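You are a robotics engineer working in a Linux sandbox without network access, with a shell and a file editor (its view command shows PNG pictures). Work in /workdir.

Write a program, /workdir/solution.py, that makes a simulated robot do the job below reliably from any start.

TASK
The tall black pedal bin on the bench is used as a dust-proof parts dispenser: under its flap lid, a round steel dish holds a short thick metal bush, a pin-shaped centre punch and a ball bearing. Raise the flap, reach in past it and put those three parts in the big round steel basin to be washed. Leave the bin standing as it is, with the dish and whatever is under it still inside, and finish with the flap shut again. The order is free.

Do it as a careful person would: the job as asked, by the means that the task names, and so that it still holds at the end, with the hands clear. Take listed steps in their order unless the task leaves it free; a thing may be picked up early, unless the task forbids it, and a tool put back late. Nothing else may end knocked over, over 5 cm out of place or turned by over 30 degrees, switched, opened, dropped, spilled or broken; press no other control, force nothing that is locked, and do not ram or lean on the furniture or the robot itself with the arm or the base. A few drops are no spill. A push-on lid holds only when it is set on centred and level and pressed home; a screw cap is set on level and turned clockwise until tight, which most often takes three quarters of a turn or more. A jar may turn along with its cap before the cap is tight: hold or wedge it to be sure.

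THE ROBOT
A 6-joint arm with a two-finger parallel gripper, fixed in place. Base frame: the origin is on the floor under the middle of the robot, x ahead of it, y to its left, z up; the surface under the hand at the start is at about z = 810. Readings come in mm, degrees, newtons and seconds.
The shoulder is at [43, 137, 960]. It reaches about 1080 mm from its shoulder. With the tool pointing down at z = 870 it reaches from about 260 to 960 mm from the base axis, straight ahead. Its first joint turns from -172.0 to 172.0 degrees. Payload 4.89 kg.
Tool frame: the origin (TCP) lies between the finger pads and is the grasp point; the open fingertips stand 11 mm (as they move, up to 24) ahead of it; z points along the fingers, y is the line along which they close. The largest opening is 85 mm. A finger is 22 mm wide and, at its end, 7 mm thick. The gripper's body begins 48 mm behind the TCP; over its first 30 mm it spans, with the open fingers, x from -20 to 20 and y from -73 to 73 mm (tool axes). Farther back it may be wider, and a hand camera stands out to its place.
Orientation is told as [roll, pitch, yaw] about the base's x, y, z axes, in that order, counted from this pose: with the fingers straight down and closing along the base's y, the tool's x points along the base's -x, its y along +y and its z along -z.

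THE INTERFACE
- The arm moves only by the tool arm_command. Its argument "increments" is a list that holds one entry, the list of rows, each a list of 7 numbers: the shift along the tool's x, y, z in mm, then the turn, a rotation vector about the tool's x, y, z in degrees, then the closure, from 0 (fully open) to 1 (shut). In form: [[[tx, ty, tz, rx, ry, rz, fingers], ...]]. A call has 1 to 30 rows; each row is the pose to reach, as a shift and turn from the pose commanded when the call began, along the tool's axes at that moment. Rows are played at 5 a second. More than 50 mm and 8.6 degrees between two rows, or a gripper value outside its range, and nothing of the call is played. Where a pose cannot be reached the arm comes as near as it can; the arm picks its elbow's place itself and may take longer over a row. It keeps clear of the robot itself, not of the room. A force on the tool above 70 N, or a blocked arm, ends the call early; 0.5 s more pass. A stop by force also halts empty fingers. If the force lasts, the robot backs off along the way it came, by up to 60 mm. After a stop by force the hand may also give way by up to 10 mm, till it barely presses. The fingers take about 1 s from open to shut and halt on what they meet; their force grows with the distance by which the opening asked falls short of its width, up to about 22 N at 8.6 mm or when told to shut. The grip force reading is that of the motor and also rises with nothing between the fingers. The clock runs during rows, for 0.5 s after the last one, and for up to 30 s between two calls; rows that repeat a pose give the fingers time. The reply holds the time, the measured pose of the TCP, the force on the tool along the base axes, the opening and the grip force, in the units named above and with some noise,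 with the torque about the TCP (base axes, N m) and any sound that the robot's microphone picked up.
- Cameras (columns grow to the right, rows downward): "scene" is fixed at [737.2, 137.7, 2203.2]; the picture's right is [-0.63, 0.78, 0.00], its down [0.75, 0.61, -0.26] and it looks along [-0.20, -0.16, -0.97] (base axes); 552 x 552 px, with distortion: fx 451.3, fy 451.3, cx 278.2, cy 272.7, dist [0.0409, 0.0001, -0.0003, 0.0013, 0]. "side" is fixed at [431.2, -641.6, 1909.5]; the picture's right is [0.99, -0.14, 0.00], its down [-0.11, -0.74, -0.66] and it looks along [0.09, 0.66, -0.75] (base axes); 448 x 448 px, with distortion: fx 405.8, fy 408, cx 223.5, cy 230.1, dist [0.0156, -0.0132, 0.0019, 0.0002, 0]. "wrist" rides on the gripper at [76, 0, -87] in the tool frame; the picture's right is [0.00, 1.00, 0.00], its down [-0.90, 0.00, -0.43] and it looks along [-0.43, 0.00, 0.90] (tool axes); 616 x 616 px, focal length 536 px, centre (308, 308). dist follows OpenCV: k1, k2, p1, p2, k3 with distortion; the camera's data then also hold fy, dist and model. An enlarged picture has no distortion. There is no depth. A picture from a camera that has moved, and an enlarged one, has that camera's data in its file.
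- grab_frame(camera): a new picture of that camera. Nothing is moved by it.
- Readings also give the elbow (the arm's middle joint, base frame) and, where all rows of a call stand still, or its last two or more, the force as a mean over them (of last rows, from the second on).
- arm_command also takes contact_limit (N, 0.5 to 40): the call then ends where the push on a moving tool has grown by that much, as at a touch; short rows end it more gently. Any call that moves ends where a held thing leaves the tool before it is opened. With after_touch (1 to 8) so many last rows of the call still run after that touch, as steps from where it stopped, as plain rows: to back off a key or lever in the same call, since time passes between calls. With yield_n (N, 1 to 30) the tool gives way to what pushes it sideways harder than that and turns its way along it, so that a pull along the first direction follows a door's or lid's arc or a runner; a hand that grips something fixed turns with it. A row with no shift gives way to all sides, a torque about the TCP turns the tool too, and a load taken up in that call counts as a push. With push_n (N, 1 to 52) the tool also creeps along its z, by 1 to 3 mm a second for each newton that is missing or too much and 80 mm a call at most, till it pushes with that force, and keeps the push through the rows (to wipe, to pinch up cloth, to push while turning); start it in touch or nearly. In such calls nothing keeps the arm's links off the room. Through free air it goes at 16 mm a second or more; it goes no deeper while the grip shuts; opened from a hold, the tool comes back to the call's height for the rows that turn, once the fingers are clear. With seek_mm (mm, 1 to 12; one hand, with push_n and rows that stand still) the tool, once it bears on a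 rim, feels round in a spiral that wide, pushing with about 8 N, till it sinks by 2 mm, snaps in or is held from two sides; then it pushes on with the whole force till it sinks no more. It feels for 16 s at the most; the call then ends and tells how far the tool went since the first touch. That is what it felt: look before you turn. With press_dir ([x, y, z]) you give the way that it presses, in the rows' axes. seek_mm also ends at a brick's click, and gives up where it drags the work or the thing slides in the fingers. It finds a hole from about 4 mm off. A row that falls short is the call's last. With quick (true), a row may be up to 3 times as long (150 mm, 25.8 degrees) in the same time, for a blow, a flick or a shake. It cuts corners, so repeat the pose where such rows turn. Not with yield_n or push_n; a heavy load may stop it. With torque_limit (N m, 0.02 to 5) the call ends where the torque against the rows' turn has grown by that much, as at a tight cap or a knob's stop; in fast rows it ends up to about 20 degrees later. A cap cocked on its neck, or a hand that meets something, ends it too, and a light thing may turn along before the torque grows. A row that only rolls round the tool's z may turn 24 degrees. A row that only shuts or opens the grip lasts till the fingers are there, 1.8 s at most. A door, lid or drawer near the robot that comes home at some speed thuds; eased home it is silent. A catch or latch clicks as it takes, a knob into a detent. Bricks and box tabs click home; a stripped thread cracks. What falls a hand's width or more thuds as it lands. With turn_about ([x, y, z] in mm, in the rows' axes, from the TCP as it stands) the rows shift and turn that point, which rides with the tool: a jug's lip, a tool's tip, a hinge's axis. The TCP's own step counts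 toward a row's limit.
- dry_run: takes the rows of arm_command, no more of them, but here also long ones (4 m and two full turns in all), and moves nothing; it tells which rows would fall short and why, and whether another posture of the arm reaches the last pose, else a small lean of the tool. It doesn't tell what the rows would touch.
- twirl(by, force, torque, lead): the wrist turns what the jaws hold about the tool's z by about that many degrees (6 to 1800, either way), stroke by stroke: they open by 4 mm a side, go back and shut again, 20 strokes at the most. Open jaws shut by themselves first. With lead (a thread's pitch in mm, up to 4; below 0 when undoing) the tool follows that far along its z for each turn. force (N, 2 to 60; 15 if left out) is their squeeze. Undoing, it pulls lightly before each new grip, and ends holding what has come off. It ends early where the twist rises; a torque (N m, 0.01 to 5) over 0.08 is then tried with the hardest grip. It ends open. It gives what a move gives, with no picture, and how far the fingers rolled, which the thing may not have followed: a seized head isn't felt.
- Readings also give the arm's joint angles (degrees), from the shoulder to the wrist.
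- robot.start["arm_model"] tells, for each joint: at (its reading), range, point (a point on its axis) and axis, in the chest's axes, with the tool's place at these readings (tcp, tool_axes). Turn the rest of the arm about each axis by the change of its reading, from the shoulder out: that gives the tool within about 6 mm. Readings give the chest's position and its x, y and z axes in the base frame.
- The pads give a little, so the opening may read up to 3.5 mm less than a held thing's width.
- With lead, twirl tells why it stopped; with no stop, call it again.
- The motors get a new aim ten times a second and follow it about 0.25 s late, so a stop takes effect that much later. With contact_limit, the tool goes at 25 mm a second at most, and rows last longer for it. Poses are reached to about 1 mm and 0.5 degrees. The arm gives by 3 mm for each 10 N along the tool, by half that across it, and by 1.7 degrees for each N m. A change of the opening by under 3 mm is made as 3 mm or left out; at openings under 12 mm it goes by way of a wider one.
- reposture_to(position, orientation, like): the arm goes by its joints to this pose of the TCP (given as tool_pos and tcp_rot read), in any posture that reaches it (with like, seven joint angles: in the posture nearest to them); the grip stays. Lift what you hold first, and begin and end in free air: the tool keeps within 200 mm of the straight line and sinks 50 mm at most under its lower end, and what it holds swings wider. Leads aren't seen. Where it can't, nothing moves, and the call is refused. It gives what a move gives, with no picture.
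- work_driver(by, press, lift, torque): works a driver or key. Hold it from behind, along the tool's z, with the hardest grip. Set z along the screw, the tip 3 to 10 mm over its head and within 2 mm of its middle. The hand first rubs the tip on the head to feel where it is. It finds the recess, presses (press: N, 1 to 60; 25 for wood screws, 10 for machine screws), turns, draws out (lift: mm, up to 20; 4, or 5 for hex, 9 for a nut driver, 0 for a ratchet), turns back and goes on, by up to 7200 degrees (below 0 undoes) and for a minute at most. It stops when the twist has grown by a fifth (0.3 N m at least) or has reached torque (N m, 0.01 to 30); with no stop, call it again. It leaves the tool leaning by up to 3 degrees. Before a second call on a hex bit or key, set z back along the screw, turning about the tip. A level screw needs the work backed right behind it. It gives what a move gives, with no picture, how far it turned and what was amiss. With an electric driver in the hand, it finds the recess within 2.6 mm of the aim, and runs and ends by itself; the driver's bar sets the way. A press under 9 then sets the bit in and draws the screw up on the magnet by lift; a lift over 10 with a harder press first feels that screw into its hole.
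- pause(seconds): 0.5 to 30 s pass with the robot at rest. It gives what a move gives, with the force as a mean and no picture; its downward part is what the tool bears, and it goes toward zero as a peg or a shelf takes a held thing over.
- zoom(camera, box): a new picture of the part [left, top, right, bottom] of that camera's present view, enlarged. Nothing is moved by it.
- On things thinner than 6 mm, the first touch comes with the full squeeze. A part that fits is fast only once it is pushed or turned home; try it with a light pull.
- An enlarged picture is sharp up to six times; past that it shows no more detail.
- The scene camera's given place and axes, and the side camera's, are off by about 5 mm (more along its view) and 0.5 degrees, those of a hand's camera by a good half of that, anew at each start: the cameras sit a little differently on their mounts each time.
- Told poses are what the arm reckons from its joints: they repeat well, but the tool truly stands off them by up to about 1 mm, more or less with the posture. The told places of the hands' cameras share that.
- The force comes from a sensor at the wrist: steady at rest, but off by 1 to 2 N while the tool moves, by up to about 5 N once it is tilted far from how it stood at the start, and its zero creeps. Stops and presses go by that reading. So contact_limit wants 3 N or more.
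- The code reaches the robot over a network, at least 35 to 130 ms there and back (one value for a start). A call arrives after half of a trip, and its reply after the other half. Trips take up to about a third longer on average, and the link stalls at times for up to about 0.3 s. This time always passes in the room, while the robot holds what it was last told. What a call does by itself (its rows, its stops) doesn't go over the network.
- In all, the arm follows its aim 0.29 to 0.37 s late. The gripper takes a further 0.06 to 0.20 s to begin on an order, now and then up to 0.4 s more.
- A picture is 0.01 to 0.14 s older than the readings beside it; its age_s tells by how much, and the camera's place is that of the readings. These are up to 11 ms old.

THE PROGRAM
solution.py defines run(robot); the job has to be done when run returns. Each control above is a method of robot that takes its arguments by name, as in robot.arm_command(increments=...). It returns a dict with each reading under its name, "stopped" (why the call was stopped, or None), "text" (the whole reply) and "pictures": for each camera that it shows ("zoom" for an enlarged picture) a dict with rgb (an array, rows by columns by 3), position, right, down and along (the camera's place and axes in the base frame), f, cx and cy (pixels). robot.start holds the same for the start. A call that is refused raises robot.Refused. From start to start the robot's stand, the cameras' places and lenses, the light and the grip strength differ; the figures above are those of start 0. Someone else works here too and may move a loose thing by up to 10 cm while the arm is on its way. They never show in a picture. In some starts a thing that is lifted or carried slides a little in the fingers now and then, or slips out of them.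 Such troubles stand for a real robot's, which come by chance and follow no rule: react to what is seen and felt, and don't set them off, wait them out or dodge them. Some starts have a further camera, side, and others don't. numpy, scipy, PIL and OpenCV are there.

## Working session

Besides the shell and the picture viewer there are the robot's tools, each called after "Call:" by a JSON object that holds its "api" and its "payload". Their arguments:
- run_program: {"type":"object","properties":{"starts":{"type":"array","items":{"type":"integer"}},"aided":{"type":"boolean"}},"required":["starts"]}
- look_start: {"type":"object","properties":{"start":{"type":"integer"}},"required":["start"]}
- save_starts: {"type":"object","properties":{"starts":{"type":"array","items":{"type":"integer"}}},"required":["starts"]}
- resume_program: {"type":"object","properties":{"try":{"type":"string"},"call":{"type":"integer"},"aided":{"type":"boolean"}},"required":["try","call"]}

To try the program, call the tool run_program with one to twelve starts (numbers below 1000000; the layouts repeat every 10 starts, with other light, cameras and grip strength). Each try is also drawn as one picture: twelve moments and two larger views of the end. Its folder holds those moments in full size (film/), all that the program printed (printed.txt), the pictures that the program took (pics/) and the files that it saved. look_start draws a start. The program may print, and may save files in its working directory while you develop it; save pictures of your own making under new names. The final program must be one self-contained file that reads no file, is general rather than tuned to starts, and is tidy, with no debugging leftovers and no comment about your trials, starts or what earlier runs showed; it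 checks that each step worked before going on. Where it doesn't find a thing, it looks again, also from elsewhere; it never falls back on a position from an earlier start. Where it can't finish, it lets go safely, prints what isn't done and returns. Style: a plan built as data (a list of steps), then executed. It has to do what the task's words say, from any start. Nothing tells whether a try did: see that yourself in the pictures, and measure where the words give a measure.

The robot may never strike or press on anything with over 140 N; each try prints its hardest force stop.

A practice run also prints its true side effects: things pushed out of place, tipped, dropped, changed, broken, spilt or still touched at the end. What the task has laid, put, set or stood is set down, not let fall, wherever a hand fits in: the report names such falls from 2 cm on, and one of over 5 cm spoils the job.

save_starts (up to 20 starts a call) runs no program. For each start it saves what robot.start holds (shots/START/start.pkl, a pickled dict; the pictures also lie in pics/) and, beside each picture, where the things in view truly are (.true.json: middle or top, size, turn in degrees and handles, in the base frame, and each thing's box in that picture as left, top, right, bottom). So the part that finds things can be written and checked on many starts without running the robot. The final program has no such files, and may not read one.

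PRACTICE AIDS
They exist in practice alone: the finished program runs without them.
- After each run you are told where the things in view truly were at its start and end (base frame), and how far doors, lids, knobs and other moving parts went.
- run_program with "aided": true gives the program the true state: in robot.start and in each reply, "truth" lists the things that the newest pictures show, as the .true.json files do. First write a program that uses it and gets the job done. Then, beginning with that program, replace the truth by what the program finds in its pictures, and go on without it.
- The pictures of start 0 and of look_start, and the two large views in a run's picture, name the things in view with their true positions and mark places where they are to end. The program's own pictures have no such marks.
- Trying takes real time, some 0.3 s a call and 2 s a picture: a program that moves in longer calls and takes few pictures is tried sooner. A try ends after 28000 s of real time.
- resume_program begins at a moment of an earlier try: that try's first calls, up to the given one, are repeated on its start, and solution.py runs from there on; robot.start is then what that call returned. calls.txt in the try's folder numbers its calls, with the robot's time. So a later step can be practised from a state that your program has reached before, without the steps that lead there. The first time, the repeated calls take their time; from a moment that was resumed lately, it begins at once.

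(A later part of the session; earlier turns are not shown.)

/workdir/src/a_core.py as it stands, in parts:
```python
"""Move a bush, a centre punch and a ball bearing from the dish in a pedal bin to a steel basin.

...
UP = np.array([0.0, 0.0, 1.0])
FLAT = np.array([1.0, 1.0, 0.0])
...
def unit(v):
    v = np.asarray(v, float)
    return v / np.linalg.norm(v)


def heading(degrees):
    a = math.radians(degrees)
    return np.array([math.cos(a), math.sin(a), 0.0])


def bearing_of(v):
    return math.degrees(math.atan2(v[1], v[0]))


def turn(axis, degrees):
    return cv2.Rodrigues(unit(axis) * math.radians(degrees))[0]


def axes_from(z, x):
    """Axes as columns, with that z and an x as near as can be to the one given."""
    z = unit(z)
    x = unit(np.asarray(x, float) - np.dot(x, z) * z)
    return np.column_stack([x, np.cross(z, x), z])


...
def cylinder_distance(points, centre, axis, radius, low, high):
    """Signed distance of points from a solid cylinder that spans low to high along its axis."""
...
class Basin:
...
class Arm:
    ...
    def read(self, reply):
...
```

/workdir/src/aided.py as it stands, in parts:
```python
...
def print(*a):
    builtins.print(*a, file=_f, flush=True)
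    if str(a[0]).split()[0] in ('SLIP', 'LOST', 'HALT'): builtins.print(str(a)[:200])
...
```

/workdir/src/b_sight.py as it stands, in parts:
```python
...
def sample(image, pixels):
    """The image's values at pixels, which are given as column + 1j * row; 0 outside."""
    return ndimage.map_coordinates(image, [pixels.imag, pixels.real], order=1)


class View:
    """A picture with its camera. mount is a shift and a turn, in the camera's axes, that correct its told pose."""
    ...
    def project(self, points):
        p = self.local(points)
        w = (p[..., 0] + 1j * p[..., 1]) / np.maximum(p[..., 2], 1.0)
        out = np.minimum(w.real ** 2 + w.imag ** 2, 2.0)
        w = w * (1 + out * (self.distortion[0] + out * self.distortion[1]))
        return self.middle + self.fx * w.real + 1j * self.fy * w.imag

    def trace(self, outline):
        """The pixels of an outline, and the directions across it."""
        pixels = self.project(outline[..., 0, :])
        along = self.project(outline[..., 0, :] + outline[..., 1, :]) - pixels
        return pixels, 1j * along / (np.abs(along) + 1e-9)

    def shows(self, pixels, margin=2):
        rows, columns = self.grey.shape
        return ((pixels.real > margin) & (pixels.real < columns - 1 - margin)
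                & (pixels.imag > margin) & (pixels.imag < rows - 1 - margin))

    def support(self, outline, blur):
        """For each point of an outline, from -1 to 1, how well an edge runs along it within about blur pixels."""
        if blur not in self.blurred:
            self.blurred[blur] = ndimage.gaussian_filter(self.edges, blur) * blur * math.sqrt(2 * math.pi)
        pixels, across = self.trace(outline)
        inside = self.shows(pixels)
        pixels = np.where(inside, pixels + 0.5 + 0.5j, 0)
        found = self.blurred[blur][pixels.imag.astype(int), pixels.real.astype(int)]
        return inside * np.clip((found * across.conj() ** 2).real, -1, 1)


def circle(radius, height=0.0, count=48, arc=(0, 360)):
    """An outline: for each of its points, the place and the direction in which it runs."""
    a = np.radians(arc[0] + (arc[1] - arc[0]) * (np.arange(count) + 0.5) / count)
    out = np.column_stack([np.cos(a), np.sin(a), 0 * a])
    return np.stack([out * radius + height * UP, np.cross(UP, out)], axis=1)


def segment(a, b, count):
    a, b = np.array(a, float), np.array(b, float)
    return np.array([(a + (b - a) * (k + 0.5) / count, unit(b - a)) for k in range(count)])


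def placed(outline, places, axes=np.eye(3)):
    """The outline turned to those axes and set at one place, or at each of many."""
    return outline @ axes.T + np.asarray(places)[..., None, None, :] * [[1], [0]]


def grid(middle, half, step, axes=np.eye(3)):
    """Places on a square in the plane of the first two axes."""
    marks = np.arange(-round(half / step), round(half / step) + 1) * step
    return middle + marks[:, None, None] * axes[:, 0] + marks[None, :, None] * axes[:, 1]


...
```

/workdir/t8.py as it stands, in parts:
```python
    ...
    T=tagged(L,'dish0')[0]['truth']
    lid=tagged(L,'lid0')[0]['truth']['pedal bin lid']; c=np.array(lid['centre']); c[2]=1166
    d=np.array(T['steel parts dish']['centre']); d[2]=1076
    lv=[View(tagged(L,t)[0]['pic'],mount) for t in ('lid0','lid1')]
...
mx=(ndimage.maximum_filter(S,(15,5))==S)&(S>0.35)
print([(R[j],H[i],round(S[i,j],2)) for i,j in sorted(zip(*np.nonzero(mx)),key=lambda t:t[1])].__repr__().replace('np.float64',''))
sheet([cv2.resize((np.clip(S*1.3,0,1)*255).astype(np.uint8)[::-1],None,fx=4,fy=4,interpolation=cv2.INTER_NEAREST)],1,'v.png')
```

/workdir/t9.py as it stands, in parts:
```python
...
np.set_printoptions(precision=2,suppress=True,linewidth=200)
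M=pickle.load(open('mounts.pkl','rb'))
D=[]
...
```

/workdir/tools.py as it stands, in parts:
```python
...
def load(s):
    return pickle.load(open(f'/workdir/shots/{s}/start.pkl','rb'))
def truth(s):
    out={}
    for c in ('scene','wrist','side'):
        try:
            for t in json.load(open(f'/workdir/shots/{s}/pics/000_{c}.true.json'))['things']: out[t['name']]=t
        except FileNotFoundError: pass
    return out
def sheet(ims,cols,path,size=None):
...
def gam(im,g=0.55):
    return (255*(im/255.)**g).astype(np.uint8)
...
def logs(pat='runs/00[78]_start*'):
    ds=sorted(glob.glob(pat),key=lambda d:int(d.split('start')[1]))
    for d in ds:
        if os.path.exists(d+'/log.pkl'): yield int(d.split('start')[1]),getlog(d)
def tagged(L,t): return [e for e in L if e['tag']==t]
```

View /workdir/v.png

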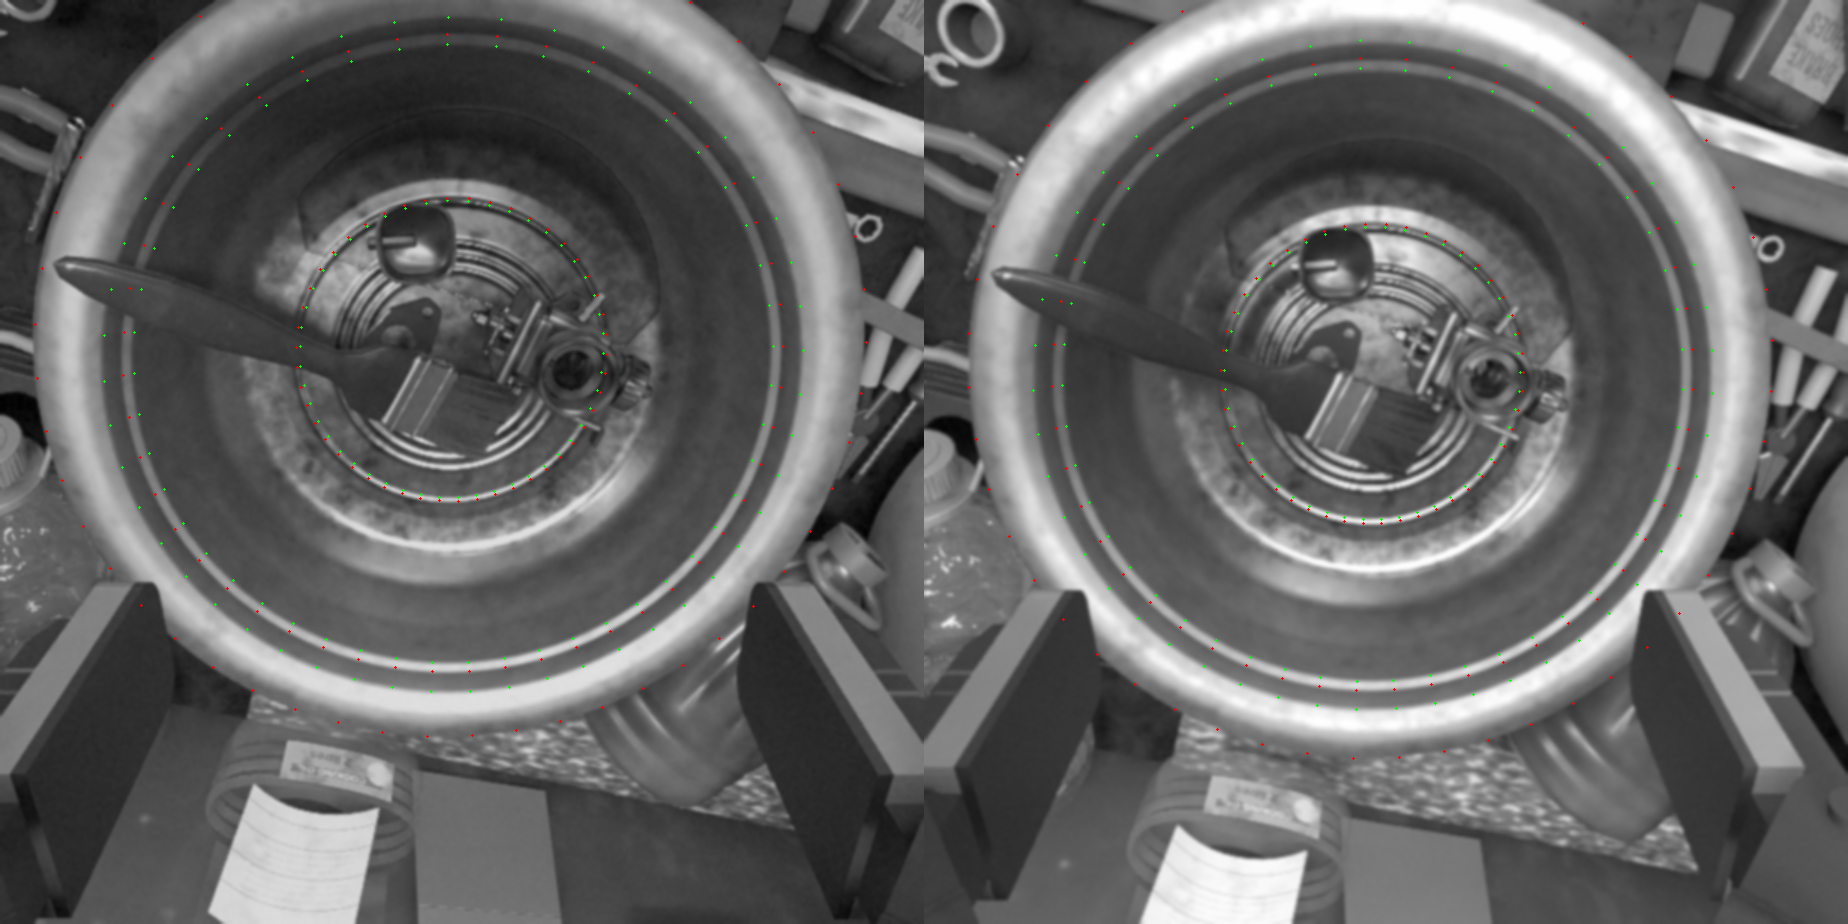

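```bash
cd /workdir && cat > t10.py <<'EOF'
from tools import *
exec(open('src/a_core.py').read()+open('src/b_sight.py').read())
np.set_printoptions(precision=2,suppress=True,linewidth=200)
import time
TILTS=[np.eye(3)]+[turn(heading(a),9) for a in range(0,360,45)]
G=grid(np.array([300.,0,950]),900,10)
G=G[(np.hypot(G[...,0],G[...,1])<1100)&(np.hypot(G[...,0],G[...,1])>300)]
def score(v,G):
    best=[]
    for A in TILTS:
        g=[]
        for r,h in ((197,0),(165,-15),(232,0)):
            px=v.project(G[:,None]+circle(r,h,24)[:,0]@A.T); g.append(sample(v.grey,px))
        best.append(np.clip(np.minimum(g[0]-g[1],g[0]-g[2])/2,-.5,1).mean(-1))
    return np.max(best,axis=0)
for s in range(20):
    st=load(s); T=truth(s); bs=T['steel basin']; n = unit(UP - heading(bs['yaw'] + 90) * math.tan(math.radians(10)))
    c=np.array(bs['centre'])+50*n
    o=[]
    for cam in ('scene','side'):
        t0=time.time(); v=View(st['pictures'][cam]); sc=score(v,G)
        near=np.linalg.norm((G-c)[:,:2],axis=1)<60
        k=np.argmax(np.where(near,sc,-9));j=np.argmax(np.where(near,-9,sc))
        o.append('%s true %.2f %s false %.2f'%(cam,sc[k],(G[k]-c)[:2].round(),sc[j]))
    print(s,o,round(time.time()-t0,1))
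EOF
python3 t10.py
```

```text
0 ['scene true 1.00 [-14.   8.] false 0.37', 'side true 0.97 [ 6. -2.] false 0.30'] 1.1
1 ['scene true 1.00 [-13.  -2.] false 0.36', 'side true 0.98 [-3. -2.] false 0.44'] 1.1
2 ['scene true 1.00 [ -4. -12.] false 0.33', 'side true 0.98 [16. -2.] false 0.39'] 1.1
3 ['scene true 1.00 [ -4. -12.] false 0.36', 'side true 0.98 [-14.   8.] false 0.29'] 1.1
4 ['scene true 1.00 [-3. 18.] false 0.33', 'side true 1.00 [-3. -2.] false 0.36'] 1.1
5 ['scene true 0.75 [ -4. -12.] false 0.32', 'side true 1.00 [ 6. -2.] false 0.36'] 1.3
6 ['scene true 1.00 [ -4. -12.] false 0.33', 'side true 0.97 [-4.  8.] false 0.38'] 1.1
7 ['scene true 1.00 [-3. -2.] false 0.30', 'side true 1.00 [  7. -12.] false 0.35'] 1.1
8 ['scene true 1.00 [-14.  -2.] false 0.39', 'side true 0.99 [ -4. -12.] false 0.40'] 1.2
9 ['scene true 1.00 [ -3. -12.] false 0.38', 'side true 0.96 [-13. -12.] false 0.36'] 1.1
10 ['scene true 1.00 [-14. -12.] false 0.38', 'side true 0.96 [ -4. -12.] false 0.27'] 1.1
11 ['scene true 1.00 [ -3. -12.] false 0.37', 'side true 0.98 [-3. -2.] false 0.43'] 1.1
12 ['scene true 1.00 [-4. -2.] false 0.38', 'side true 1.00 [-14.  -2.] false 0.30'] 1.1
13 ['scene true 1.00 [ -4. -12.] false 0.39', 'side true 0.93 [-14.  -2.] false 0.26'] 1.0
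14 ['scene true 1.00 [ -3. -22.] false 0.29', 'side true 0.99 [-13. -12.] false 0.30'] 1.1
15 ['scene true 0.77 [ 6. -2.] false 0.33', 'side true 1.00 [-4. -2.] false 0.38'] 1.1
16 ['scene true 1.00 [  6. -12.] false 0.40', 'side true 0.83 [ 6. -2.] false 0.29'] 1.1
17 ['scene true 1.00 [ -3. -12.] false 0.38', 'side true 1.00 [ -3. -12.] false 0.36'] 1.1
18 ['scene true 1.00 [-4. -2.] false 0.38', 'side true 0.90 [-4.  8.] false 0.30'] 1.1
19 ['scene true 1.00 [-13.   8.] false 0.34', 'side true 1.00 [-3. -2.] false 0.29'] 1.1
```

```bash
cd /workdir && cat > t4.py <<'EOF'
from tools import *
ims=[]
for s,L in logs('runs/007_start[02]'):
    ims+= [gam(tagged(L,t)[0]['pic']['rgb'],0.7) for t in ('pre','pretop','hover swing arm bush','hover ball bearing','hover centre punch','basin3')]
sheet(ims,3,'v.png',540)
EOF
python3 t4.py
```

```text
(no output)
```

View /workdir/v.png

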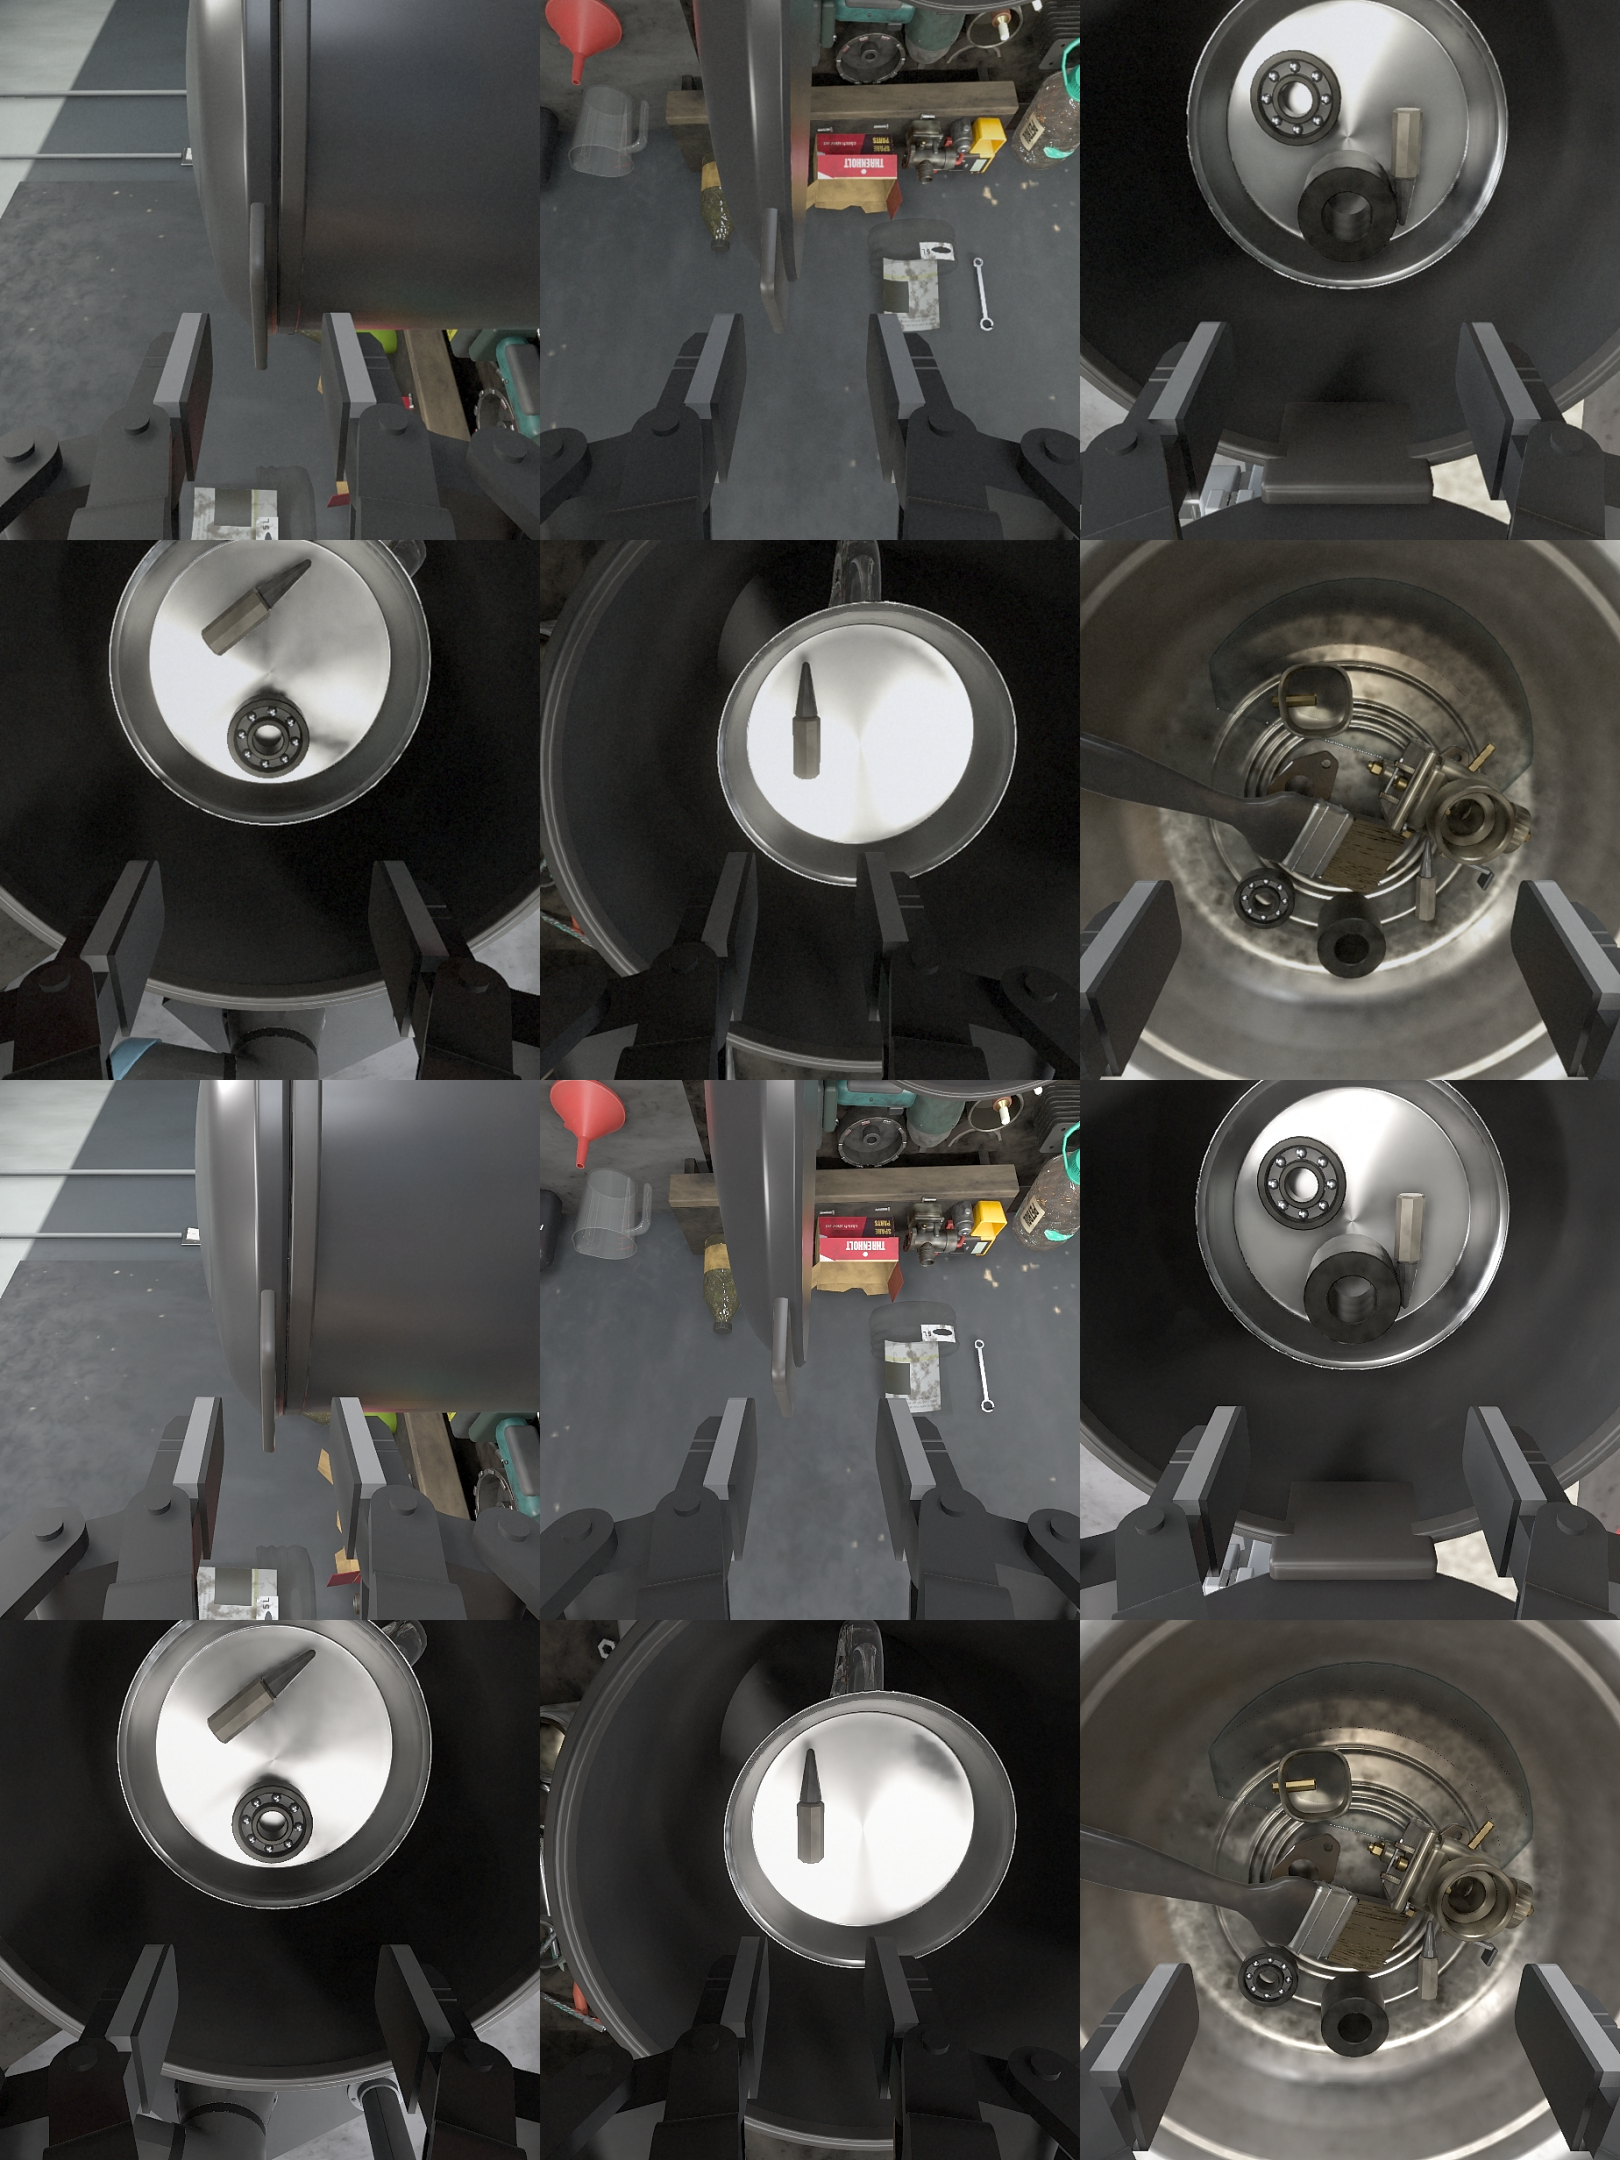

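```bash
cd /workdir && cat > t11.py <<'EOF'
from tools import *
exec(open('src/a_core.py').read()+open('src/b_sight.py').read())
np.set_printoptions(precision=2,suppress=True,linewidth=200)
M=pickle.load(open('mounts.pkl','rb'))
acc={}
def add(k,a): acc.setdefault(k,[]).append(a)
for s,L in logs():
    if s==8: continue
    m=M[s][:6]
    dv=[View(tagged(L,t)[0]['pic'],m) for t in ('dish0','dish1','dish2')]
    T=tagged(L,'dish0')[0]['truth']
    for name,R,H in (('swing arm bush',np.arange(5,30,.25),np.arange(-5,50,.5)),('ball bearing',np.arange(3,28,.25),np.arange(-5,50,.5)),('steel parts dish',np.arange(55,80,.25),np.arange(-5,50,.5)),('pedal bin',np.arange(108,133,.25),np.arange(75,130,.5))):
        c=np.array(T[name]['centre']);c[2]=1048; c[:2]+=(M[s][9:11]-np.array(T['steel parts dish']['centre'])[:2])
        if name=='pedal bin': c[:2]=M[s][6:8]
        o=circle(1,0,36); out=np.zeros((len(H),len(R),36,2,3)); out[...,1,:]=o[:,1]; out[...,0,:]=o[:,0]*R[None,:,None,None]+H[:,None,None,None]*UP
        add(name,np.mean([v.support(placed(out,c),0.8).mean(-1) for v in dv],0))
        acc[name+'_ax']=(R,H)
    e=tagged(L,'hover centre punch')[0]; v=View(e['pic'],m); t=e['truth']['centre punch']; d=heading(t['yaw'])
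    c=np.array(t['centre']);c[:2]+=(M[s][9:11]-np.array(T['steel parts dish']['centre'])[:2])
    px=v.project(grid(c,40,0.2,axes_from(UP,d))); add('punch',np.dstack([sample(v.rgb[...,k],px) for k in range(3)]))
    e=tagged(L,'lid0')[0]; v=View(e['pic'],m); u=unit((np.array(e['truth']['pedal bin lid']['handles'][0])-e['truth']['pedal bin lid']['centre'])*FLAT)
    c=M[s][6:9]-UP*2.3
    px=v.project(grid(c+u*130,50,0.25,axes_from(UP,u))); add('tab',np.dstack([sample(v.rgb[...,k],px) for k in range(3)]))
    px=v.project(grid(c-u*130,50,0.25,axes_from(UP,u))); add('hinge',np.dstack([sample(v.rgb[...,k],px) for k in range(3)]))
ims=[]
for name in ('swing arm bush','ball bearing','steel parts dish','pedal bin'):
    S=np.mean(acc[name],0);R,H=acc[name+'_ax']
    mx=(ndimage.maximum_filter(S,(9,5))==S)&(S>0.3)
    print(name,[(R[j],H[i],round(S[i,j],2)) for i,j in sorted(zip(*np.nonzero(mx)),key=lambda t:t[1])].__repr__().replace('np.float64',''))
    ims.append(cv2.resize((np.clip(S*1.3,0,1)*255).astype(np.uint8)[::-1],(401,401),interpolation=cv2.INTER_NEAREST))
for k in ('punch','tab','hinge'):
    im=gam(np.mean(acc[k],0),.7); im[::50,::2]=(255,0,0); im[::2,::50]=(255,0,0); ims.append(im)
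sheet(ims,4,'v.png')
EOF
python3 t11.py
```

```text
swing arm bush [((12.25), (39.5), (0.64)), ((23.75), (39.5), (0.56))]
ball bearing [((6.0), (6.0), (0.36)), ((8.25), (14.0), (0.64)), ((9.75), (11.5), (0.55)), ((10.75), (14.5), (0.54)), ((11.5), (8.5), (0.47)), ((13.0), (22.0), (0.31)), ((16.75), (10.0), (0.45)), ((18.0), (14.0), (0.52)), ((18.25), (6.0), (0.41)), ((19.25), (19.0), (0.36)), ((20.25), (8.5), (0.43)), ((21.5), (0.0), (0.39)), ((21.75), (13.5), (0.69)), ((22.5), (3.5), (0.38)), ((23.75), (8.5), (0.33))]
steel parts dish [((63.25), (-1.0), (0.6)), ((71.0), (25.5), (0.66)), ((72.25), (32.0), (0.53)), ((73.75), (22.0), (0.56)), ((75.0), (28.5), (0.77))]
pedal bin []
```

View /workdir/v.png

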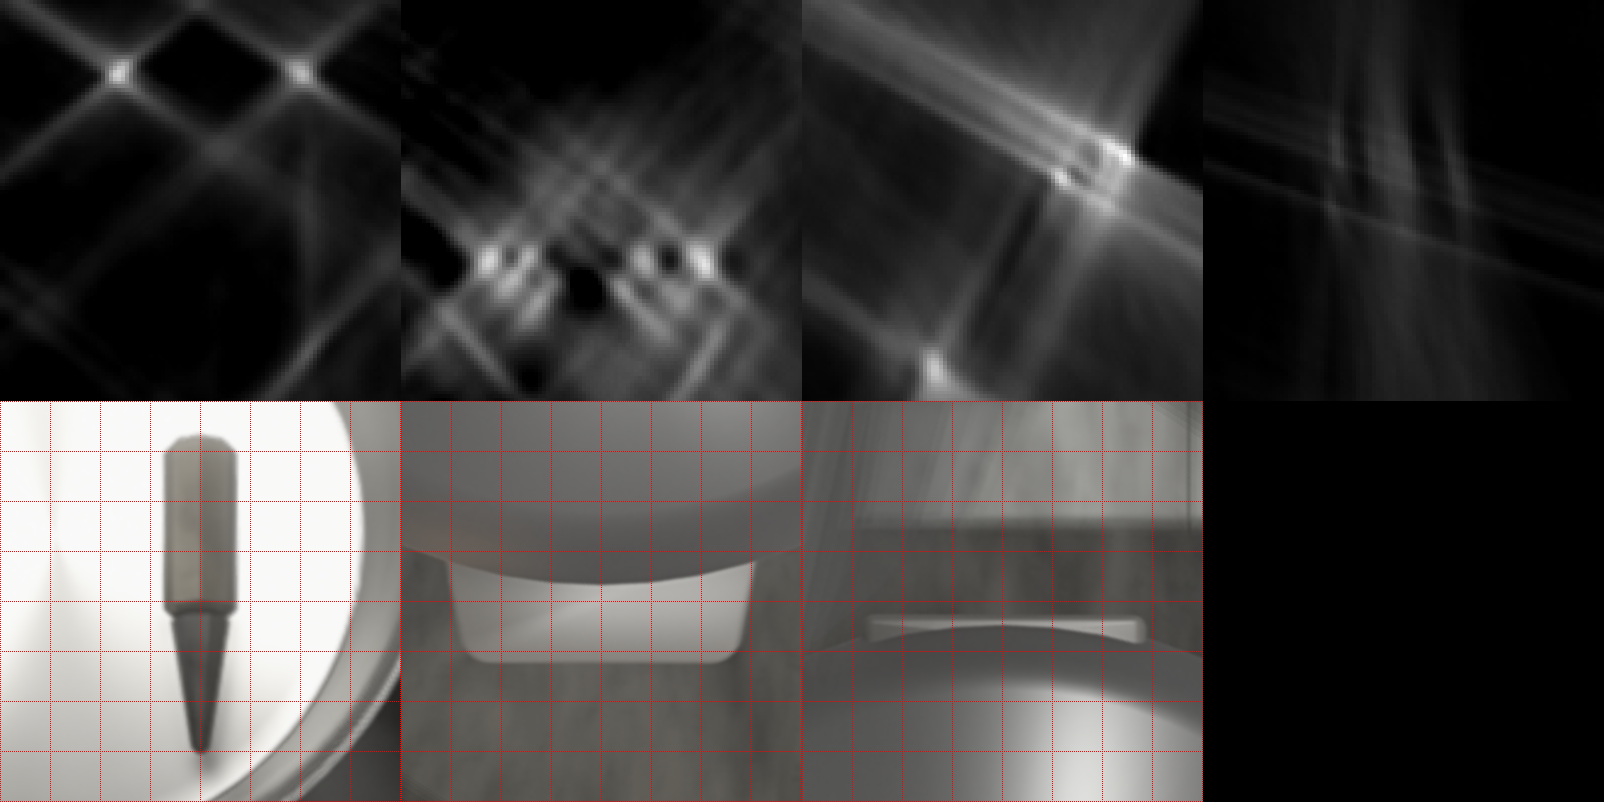

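```bash
cd /workdir && cat > src/c_things.py <<'EOF'


# ---------------------------------------------------------------- the parts

@dataclass(frozen=True)
class Part:
    """A turned part: a cylinder with rings on its faces, and maybe a cone (base radius, tip radius, length) on one."""
    name: str
    radius: float
    length: float
    rings: tuple = ()
    cone: tuple = ()
    stands: bool = True
    lies: bool = True

    def outline(self, axis, sight):
        """The edges that show about the cylinder's middle when it is seen along sight."""
        end = self.length / 2
        near = -math.copysign(end, axis @ sight)
        edges = [circle(r, near, round(1.2 * r)) for r in (self.radius, *self.rings)]
        edges.append(circle(self.radius, -near, round(0.6 * self.radius), (-90, 90)))
        count = 1 + round(self.length * np.linalg.norm(np.cross(axis, unit(sight))) / 4)
        for s in (-1, 1):
            edges.append(segment((0, s * self.radius, -end), (0, s * self.radius, end), count))
            if self.cone:
                edges.append(segment((0, s * self.cone[0], end), (0, s * self.cone[1], end + self.cone[2]), 7))
        return placed(np.concatenate(edges), np.zeros(3), axes_from(axis, -sight))


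BUSH = Part("bush", 23.75, 40.0, rings=(12.25,))
BEARING = Part("ball bearing", 21.75, 14.0, rings=(8.25, 10.75, 18.0), lies=False)
PUNCH = Part("centre punch", 7.2, 34.5, cone=(5.8, 1.7, 26.5), stands=False)


@dataclass
class Sighting:
    part: Part
    middle: np.ndarray
    axis: np.ndarray
    score: float = 0.0

    def distance(self, points):
        part, end = self.part, self.part.length / 2
        body = cylinder_distance(points, self.middle, self.axis, part.radius, -end, end)
        if part.cone:
            return np.minimum(body, cylinder_distance(points, self.middle, self.axis, part.cone[0], end, end + part.cone[2]))
        return body


def find_part(part, views, floor, normal, reach, taken=()):
    """The likeliest pose of the part within reach of a point of a plane that it rests on."""
    plane = axes_from(normal, heading(0))

    def best(stances, middle, half, step, blur):
        found = []
        for yaw in stances:
            axis = normal if yaw is None else plane @ heading(yaw)
            places = grid(middle + normal * (part.length / 2 if yaw is None else part.radius), half, step, plane)
            places = places[np.linalg.norm(np.cross(places - floor, normal), axis=-1) < reach + step]
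            scores = np.mean([v.support(placed(part.outline(axis, middle - v.place), places), blur).mean(-1)
                              for v in views], axis=0)
            for other in taken:
                scores -= other.distance(places) < 0.6 * part.radius
            found.append((Sighting(part, places[np.argmax(scores)], axis, scores.max()), yaw))
        return sorted(found, key=lambda f: -f[0].score)

    stances = [None] * part.stands + list(range(0, 360 if part.cone else 180, 8)) * part.lies
    closer = []
    for rough, yaw in best(stances, floor, reach, 1.5, 1.8)[:4]:
        foot = rough.middle - normal * ((rough.middle - floor) @ normal)
        closer += best([None] if yaw is None else yaw + np.arange(-4, 5, 2), foot, 2.5, 0.5, 1.0)
    return max((sighting for sighting, _ in closer), key=lambda s: s.score)
EOF
cat > t12.py <<'EOF'
from tools import *
exec(open('src/a_core.py').read()+open('src/b_sight.py').read()+open('src/c_things.py').read())
np.set_printoptions(precision=1,suppress=True,linewidth=200)
import time
M=pickle.load(open('mounts.pkl','rb'))
NM={BUSH:'swing arm bush',BEARING:'ball bearing',PUNCH:'centre punch'}
for s,L in logs():
    if s==8: continue
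    m=M[s][:6]; floor=M[s][9:]-28.7*UP
    def rep(f,T):
        t=T[NM[f.part]]; c=np.array(t['centre']); a=''
        if f.part is PUNCH: c=c-13.2*heading(t['yaw']); a=' %.0f°'%((bearing_of(f.axis)-t['yaw']+180)%360-180)
        elif f.axis[2]<.5: a=' lying'
        return '%s %.2f %s%s'%(f.part.name[:4],f.score,(f.middle-c)[:2],a)
    t0=time.time()
    dv=[View(tagged(L,t)[0]['pic'],m) for t in ('dish0','dish1','dish2')]
    T=tagged(L,'dish0')[0]['truth']; fs=[]
    for p in NM: fs.append(find_part(p,dv,floor,UP,58,fs))
    o=[rep(f,T) for f in fs]; t1=time.time()
    for p in NM:
        e=tagged(L,'hover '+NM[p])[0]; o.append(rep(find_part(p,[View(e['pic'],m)],floor,UP,58),e['truth']))
    e=tagged(L,'empty')[0]; v=View(e['pic'],m)
    e2=tagged(L,'hover ball bearing')[0]; v2=View(e2['pic'],m)
    print(s,' | '.join(o),'| empty',[round(float(find_part(p,[v],floor,UP,58).score),2) for p in NM],round(find_part(BUSH,[v2],floor,UP,58).score,2),round(t1-t0,1))
EOF
python3 t12.py
```

```text
0 bush 0.62 [ 0.4 -0.9] | ball 0.72 [ 0.4 -0.9] | cent 0.43 [ 0.4 -0.1] 0° | bush 0.59 [ 0.4 -0.9] | ball 0.74 [ 0.4 -0.9] | cent 0.61 [-0.1  0.9] 0° | empty [0.37, 0.17, 0.31] 0.31 6.2
1 bush 0.61 [ 1.2 -0.8] | ball 0.65 [ 1.7 -0.8] | cent 0.44 [0.5 0.4] -1° | bush 0.66 [ 1.7 -0.3] | ball 0.72 [ 1.2 -0.8] | cent 0.55 [-1.5  1.4] 1° | empty [0.33, 0.18, 0.31] 0.3 6.0
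2 bush 0.70 [-0.4 -0.3] | ball 0.75 [-0.4 -0.3] | cent 0.48 [-0.4  2. ] 0° | bush 0.71 [0.1 0.2] | ball 0.79 [-0.4 -0.3] | cent 0.58 [-0.4 -0.5] 0° | empty [0.35, 0.16, 0.33] 0.34 5.8
3 bush 0.68 [-0.2  0.8] | ball 0.77 [-0.2  0.8] | cent 0.48 [-0.2  1.6] 0° | bush 0.71 [-0.7  0.8] | ball 0.77 [0.3 0.3] | cent 0.60 [-0.2  0.1] 0° | empty [0.35, 0.19, 0.35] 0.35 5.9
4 bush 0.55 [-0.1 -1.5] | ball 0.60 [ 0.4 -1.5] | cent 0.37 [-0.7 -0.3] -1° | bush 0.52 [-0.1 -1.5] | ball 0.64 [ 0.4 -1. ] | cent 0.58 [ 0.3 -1.3] 1° | empty [0.32, 0.16, 0.28] 0.29 6.0
5 bush 0.63 [-0.2  0.2] | ball 0.73 [-0.2  0.2] | cent 0.41 [-0.2  2. ] 0° | bush 0.68 [-0.2  0.2] | ball 0.76 [-0.2  0.2] | cent 0.61 [-0.2 -0.5] 0° | empty [0.34, 0.17, 0.29] 0.36 5.9
6 bush 0.68 [0.6 0.2] | ball 0.73 [0.6 0.2] | cent 0.45 [0.6 2.5] 0° | bush 0.65 [0.6 0.2] | ball 0.72 [0.6 0.2] | cent 0.67 [0.6 0. ] 0° | empty [0.39, 0.17, 0.33] 0.32 6.0
7 bush 0.56 [ 0.6 -0.5] | ball 0.63 [ 1.1 -1. ] | cent 0.37 [ 0.5 -0.8] -1° | bush 0.50 [ 1.1 -1. ] | ball 0.67 [ 0.6 -1. ] | cent 0.58 [ 0.5 -0.8] -1° | empty [0.31, 0.16, 0.3] 0.29 6.0
9 bush 0.60 [-0.5 -0.8] | ball 0.67 [-0.5 -1.3] | cent 0.43 [-1.6 -0.1] -1° | bush 0.67 [ 0.  -1.3] | ball 0.73 [-0.5 -1.3] | cent 0.58 [-1.1 -1.1] 1° | empty [0.33, 0.19, 0.33] 0.32 6.0
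10 bush 0.69 [-1.2 -0.6] | ball 0.73 [-0.7 -0.6] | cent 0.46 [-0.7 -0.3] 0° | bush 0.64 [-0.2 -0.6] | ball 0.77 [-0.7 -1.1] | cent 0.65 [-1.2  1.7] 0° | empty [0.38, 0.19, 0.36] 0.31 6.0
11 bush 0.63 [ 0.3 -1. ] | ball 0.70 [ 0.3 -1. ] | cent 0.44 [ 0.6 -0.9] -1° | bush 0.71 [ 0.8 -0.5] | ball 0.73 [ 0.3 -1. ] | cent 0.57 [-1.9  0.6] 1° | empty [0.39, 0.18, 0.31] 0.34 5.9
12 bush 0.61 [ 0.6 -0. ] | ball 0.67 [ 0.6 -0. ] | cent 0.41 [0.6 0.3] 0° | bush 0.56 [ 0.6 -0. ] | ball 0.70 [ 0.6 -0. ] | cent 0.62 [0.6 2.8] 0° | empty [0.33, 0.16, 0.28] 0.31 6.1
13 bush 0.64 [-1.  -1.1] | ball 0.73 [-1.  -1.1] | cent 0.46 [-1.  -0.3] 0° | bush 0.68 [-0.5 -1.1] | ball 0.81 [-1.  -1.1] | cent 0.56 [-1.  -1.3] 0° | empty [0.33, 0.17, 0.3] 0.35 5.9
14 bush 0.63 [0.5 0.8] | ball 0.74 [0.5 0.3] | cent 0.45 [-0.7  1.9] -1° | bush 0.72 [0.5 0.3] | ball 0.78 [0.5 0.8] | cent 0.63 [0.3 0.4] 1° | empty [0.37, 0.19, 0.34] 0.34 6.0
15 bush 0.68 [0.3 0.1] | ball 0.73 [0.3 0.1] | cent 0.46 [0.3 0.4] 0° | bush 0.68 [0.3 0.6] | ball 0.79 [0.8 0.1] | cent 0.62 [0.8 2.9] 0° | empty [0.39, 0.19, 0.34] 0.31 5.9
16 bush 0.61 [-1.1 -0.3] | ball 0.70 [-1.1 -0.3] | cent 0.42 [-1.1 -0.5] 0° | bush 0.64 [-1.1 -0.8] | ball 0.72 [-0.6 -0.3] | cent 0.66 [-0.6 -1. ] 0° | empty [0.34, 0.16, 0.31] 0.33 5.9
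17 bush 0.66 [-0.3 -0.6] | ball 0.74 [-0.3 -1.1] | cent 0.44 [-0.9  0.1] -1° | bush 0.68 [-0.3 -0.6] | ball 0.78 [-0.3 -1.1] | cent 0.62 [-0.4 -0.4] -1° | empty [0.35, 0.19, 0.33] 0.35 6.0
```

```bash
cd /workdir && python3 - <<'EOF'
s=open('src/b_sight.py').read()
s=s.replace('''    def support(self''','''    def erase(self, outline, width):
        """Leave out the edges that run along this outline from now on."""
        pixels, across = self.trace(outline)
        pixels = (pixels[:, None] + across[:, None] * np.arange(-width, width + 0.1, 0.5) + 0.5 + 0.5j)
        inside = self.shows(pixels)
        where = pixels.imag[inside].astype(int), pixels.real[inside].astype(int)
        parallel = (self.edges[where] * np.broadcast_to(across[:, None], pixels.shape)[inside].conj() ** 2).real
        self.edges[where] *= parallel < 0.8 * np.abs(self.edges[where])
        self.blurred = {}

    def support(self''')
open('src/b_sight.py','w').write(s)
s=open('t12.py').read()
s=s.replace("    def rep(f,T):","""    def DV(p):
        v=View(p,m); v.erase(placed(circle(63.25,0,2000),floor),2); v.erase(placed(circle(73,27,2500),floor),7); return v
    def rep(f,T):""")
s=s.replace("View(tagged(L,t)[0]['pic'],m)","DV(tagged(L,t)[0]['pic'])").replace("View(e['pic'],m)","DV(e['pic'])").replace("View(e2['pic'],m)","DV(e2['pic'])")
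s=s.replace("    if s==8: continue","    if s in (8,) or s>9: continue")
s+='''
    bs=e['truth']['steel basin']; n = unit(UP - heading(bs['yaw'] + 90) * math.tan(math.radians(10))); bf=np.array(bs['centre']) - 51 * n
    o=[]
    for p in NM:
        e=tagged(L,'basin3')[0]; c=np.array(e['truth'][NM[p]]['centre']); c=c-n*((c-bf)@n)
        f=find_part(p,[View(e['pic'],m)],c,n,20); o.append(rep(f,e['truth']))
        o.append('(%.2f)'%find_part(p,[View(tagged(L,'basin2')[0]['pic'],m)],c,n,20).score)
        e=tagged(L,'placed '+NM[p])[0]; o.append('%.2f |'%find_part(p,[View(e['pic'],m)],c,n,20).score)
    print('      basin',*o)
'''
open('t12.py','w').write(s)
EOF
python3 t12.py
```

```text
0 bush 0.62 [ 0.4 -0.9] | ball 0.71 [ 0.4 -0.9] | cent 0.43 [ 0.4 -0.1] 0° | bush 0.59 [ 0.4 -0.9] | ball 0.74 [ 0.4 -0.9] | cent 0.61 [-0.1  0.9] 0° | empty [0.15, 0.08, 0.24] 0.31 6.2
      basin bush 0.64 [-0.4 -1. ] (0.18) 0.66 | ball 0.58 [ 0.7 -1.5] (0.11) 0.64 | cent 0.49 [-0.  -1.1] 0° (0.43) 0.43 |
1 bush 0.61 [ 1.2 -0.8] | ball 0.65 [ 1.7 -0.8] | cent 0.44 [0.5 0.4] -1° | bush 0.66 [ 1.7 -0.3] | ball 0.72 [ 1.2 -0.8] | cent 0.55 [-1.5  1.4] 1° | empty [0.21, 0.13, 0.24] 0.32 5.9
      basin bush 0.63 [ 1.2 -0.3] (0.17) 0.56 | ball 0.53 [ 1.2 -0.3] (0.10) 0.54 | cent 0.44 [ 1.7 -0.1] -1° (0.44) 0.40 |
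2 bush 0.70 [-0.4 -0.3] | ball 0.75 [-0.4 -0.3] | cent 0.48 [-0.4  2. ] 0° | bush 0.71 [0.1 0.2] | ball 0.79 [-0.4 -0.3] | cent 0.58 [-0.4 -0.5] 0° | empty [0.19, 0.13, 0.24] 0.34 6.0
      basin bush 0.71 [-0.2 -0.5] (0.19) 0.67 | ball 0.63 [-0.4 -0.5] (0.10) 0.74 | cent 0.53 [-0.7 -0.6] 0° (0.51) 0.40 |
3 bush 0.68 [-0.2  0.8] | ball 0.76 [-0.2  0.8] | cent 0.48 [-0.2  1.6] 0° | bush 0.71 [-0.7  0.8] | ball 0.77 [0.3 0.3] | cent 0.60 [-0.2  0.1] 0° | empty [0.23, 0.18, 0.25] 0.35 6.0
      basin bush 0.66 [-0.2  0.5] (0.20) 0.70 | ball 0.64 [-0.3  0.5] (0.11) 0.71 | cent 0.53 [0.3 1.1] -1° (0.53) 0.51 |
4 bush 0.55 [-0.1 -1.5] | ball 0.59 [ 0.4 -1.5] | cent 0.37 [-0.7 -0.3] -1° | bush 0.52 [-0.1 -1.5] | ball 0.64 [ 0.4 -1. ] | cent 0.58 [ 0.3 -1.3] 1° | empty [0.16, 0.08, 0.24] 0.29 6.1
      basin bush 0.57 [ 2.6 -1.4] (0.15) 0.57 | ball 0.51 [ 2.2 -0.8] (0.08) 0.56 | cent 0.41 [ 1.7 -1.1] -1° (0.39) 0.40 |
5 bush 0.63 [-0.2  0.2] | ball 0.72 [-0.2  0.2] | cent 0.41 [-0.2  2. ] 0° | bush 0.68 [-0.2  0.2] | ball 0.76 [-0.2  0.2] | cent 0.61 [-0.2 -0.5] 0° | empty [0.17, 0.13, 0.24] 0.36 6.0
      basin bush 0.69 [-0.2  1. ] (0.17) 0.65 | ball 0.54 [0.6 0.5] (0.11) 0.65 | cent 0.46 [-0.3  0.6] 3° (0.47) 0.40 |
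6 bush 0.68 [0.6 0.2] | ball 0.73 [0.6 0.2] | cent 0.45 [0.6 2.5] 0° | bush 0.65 [0.6 0.2] | ball 0.72 [0.6 0.2] | cent 0.67 [0.6 0. ] 0° | empty [0.17, 0.12, 0.24] 0.32 6.0
      basin bush 0.67 [2.1 0.5] (0.19) 0.69 | ball 0.61 [2.1 1. ] (0.08) 0.61 | cent 0.48 [1.8 1.4] -2° (0.48) 0.48 |
7 bush 0.56 [ 0.6 -0.5] | ball 0.62 [ 1.1 -1. ] | cent 0.37 [ 0.5 -0.8] -1° | bush 0.50 [ 1.1 -1. ] | ball 0.67 [ 0.6 -1. ] | cent 0.58 [ 0.5 -0.8] -1° | empty [0.15, 0.08, 0.23] 0.29 6.2
      basin bush 0.58 [ 0.7 -0.3] (0.15) 0.54 | ball 0.50 [ 1.2 -0.8] (0.10) 0.50 | cent 0.45 [ 1.2 -0.1] 3° (0.43) 0.38 |
9 bush 0.60 [-0.5 -0.8] | ball 0.67 [-0.5 -1.3] | cent 0.43 [-1.6 -0.1] -1° | bush 0.67 [ 0.  -1.3] | ball 0.73 [-0.5 -1.3] | cent 0.58 [-1.1 -1.1] 1° | empty [0.21, 0.14, 0.27] 0.32 5.9
      basin bush 0.64 [ 0.7 -0.8] (0.19) 0.60 | ball 0.58 [ 1.2 -0.8] (0.10) 0.60 | cent 0.44 [ 0.4 -1.2] 2° (0.42) 0.45 |
```

```bash
cd /workdir && cat > t13.py <<'EOF'
from tools import *
exec(open('src/a_core.py').read()+open('src/b_sight.py').read()+open('src/c_things.py').read())
M=pickle.load(open('mounts.pkl','rb'))
ims=[]
for s,L in logs():
    if s not in (0,1,2,7): continue
    m=M[s][:6]
    e=tagged(L,'basin1')[0]
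    bs=e['truth']['steel basin']; n = unit(UP - heading(bs['yaw'] + 90) * math.tan(math.radians(10)))
    b=Basin(np.array(bs['centre']) - 51 * n, n)
    G=grid(b.floor,150,0.75,b.axes)
    def flat(v):
        px=v.project(G); return np.dstack([sample(v.rgb[...,k],px) for k in range(3)])
    for tag in ('basin1','basin2'):
        v=View(tagged(L,tag)[0]['pic'],m); F=flat(v)
        g=np.log(F.mean(2)+10)
        # slope along the rings only
        a,c=np.gradient(cv2.GaussianBlur(g,(0,0),1.5)); i,j=np.indices(g.shape)-200.; r=np.hypot(i,j)+1
        t=np.abs((-a*j+c*i)/r)/0.75
        if tag=='basin2': ims.append(gam(F,.7))
        ims.append(np.clip(t*2000,0,255).astype(np.uint8))
    F2=flat(View(tagged(L,'basin3')[0]['pic'],m))
    d=cv2.GaussianBlur(np.log(F2.mean(2)+10)-g,(0,0),2); d-=np.median(d)
    ims.append(np.clip(np.abs(d)*500,0,255).astype(np.uint8))
sheet(ims,4,'v.png')
EOF
python3 t13.py
```

```text
(no output)
```

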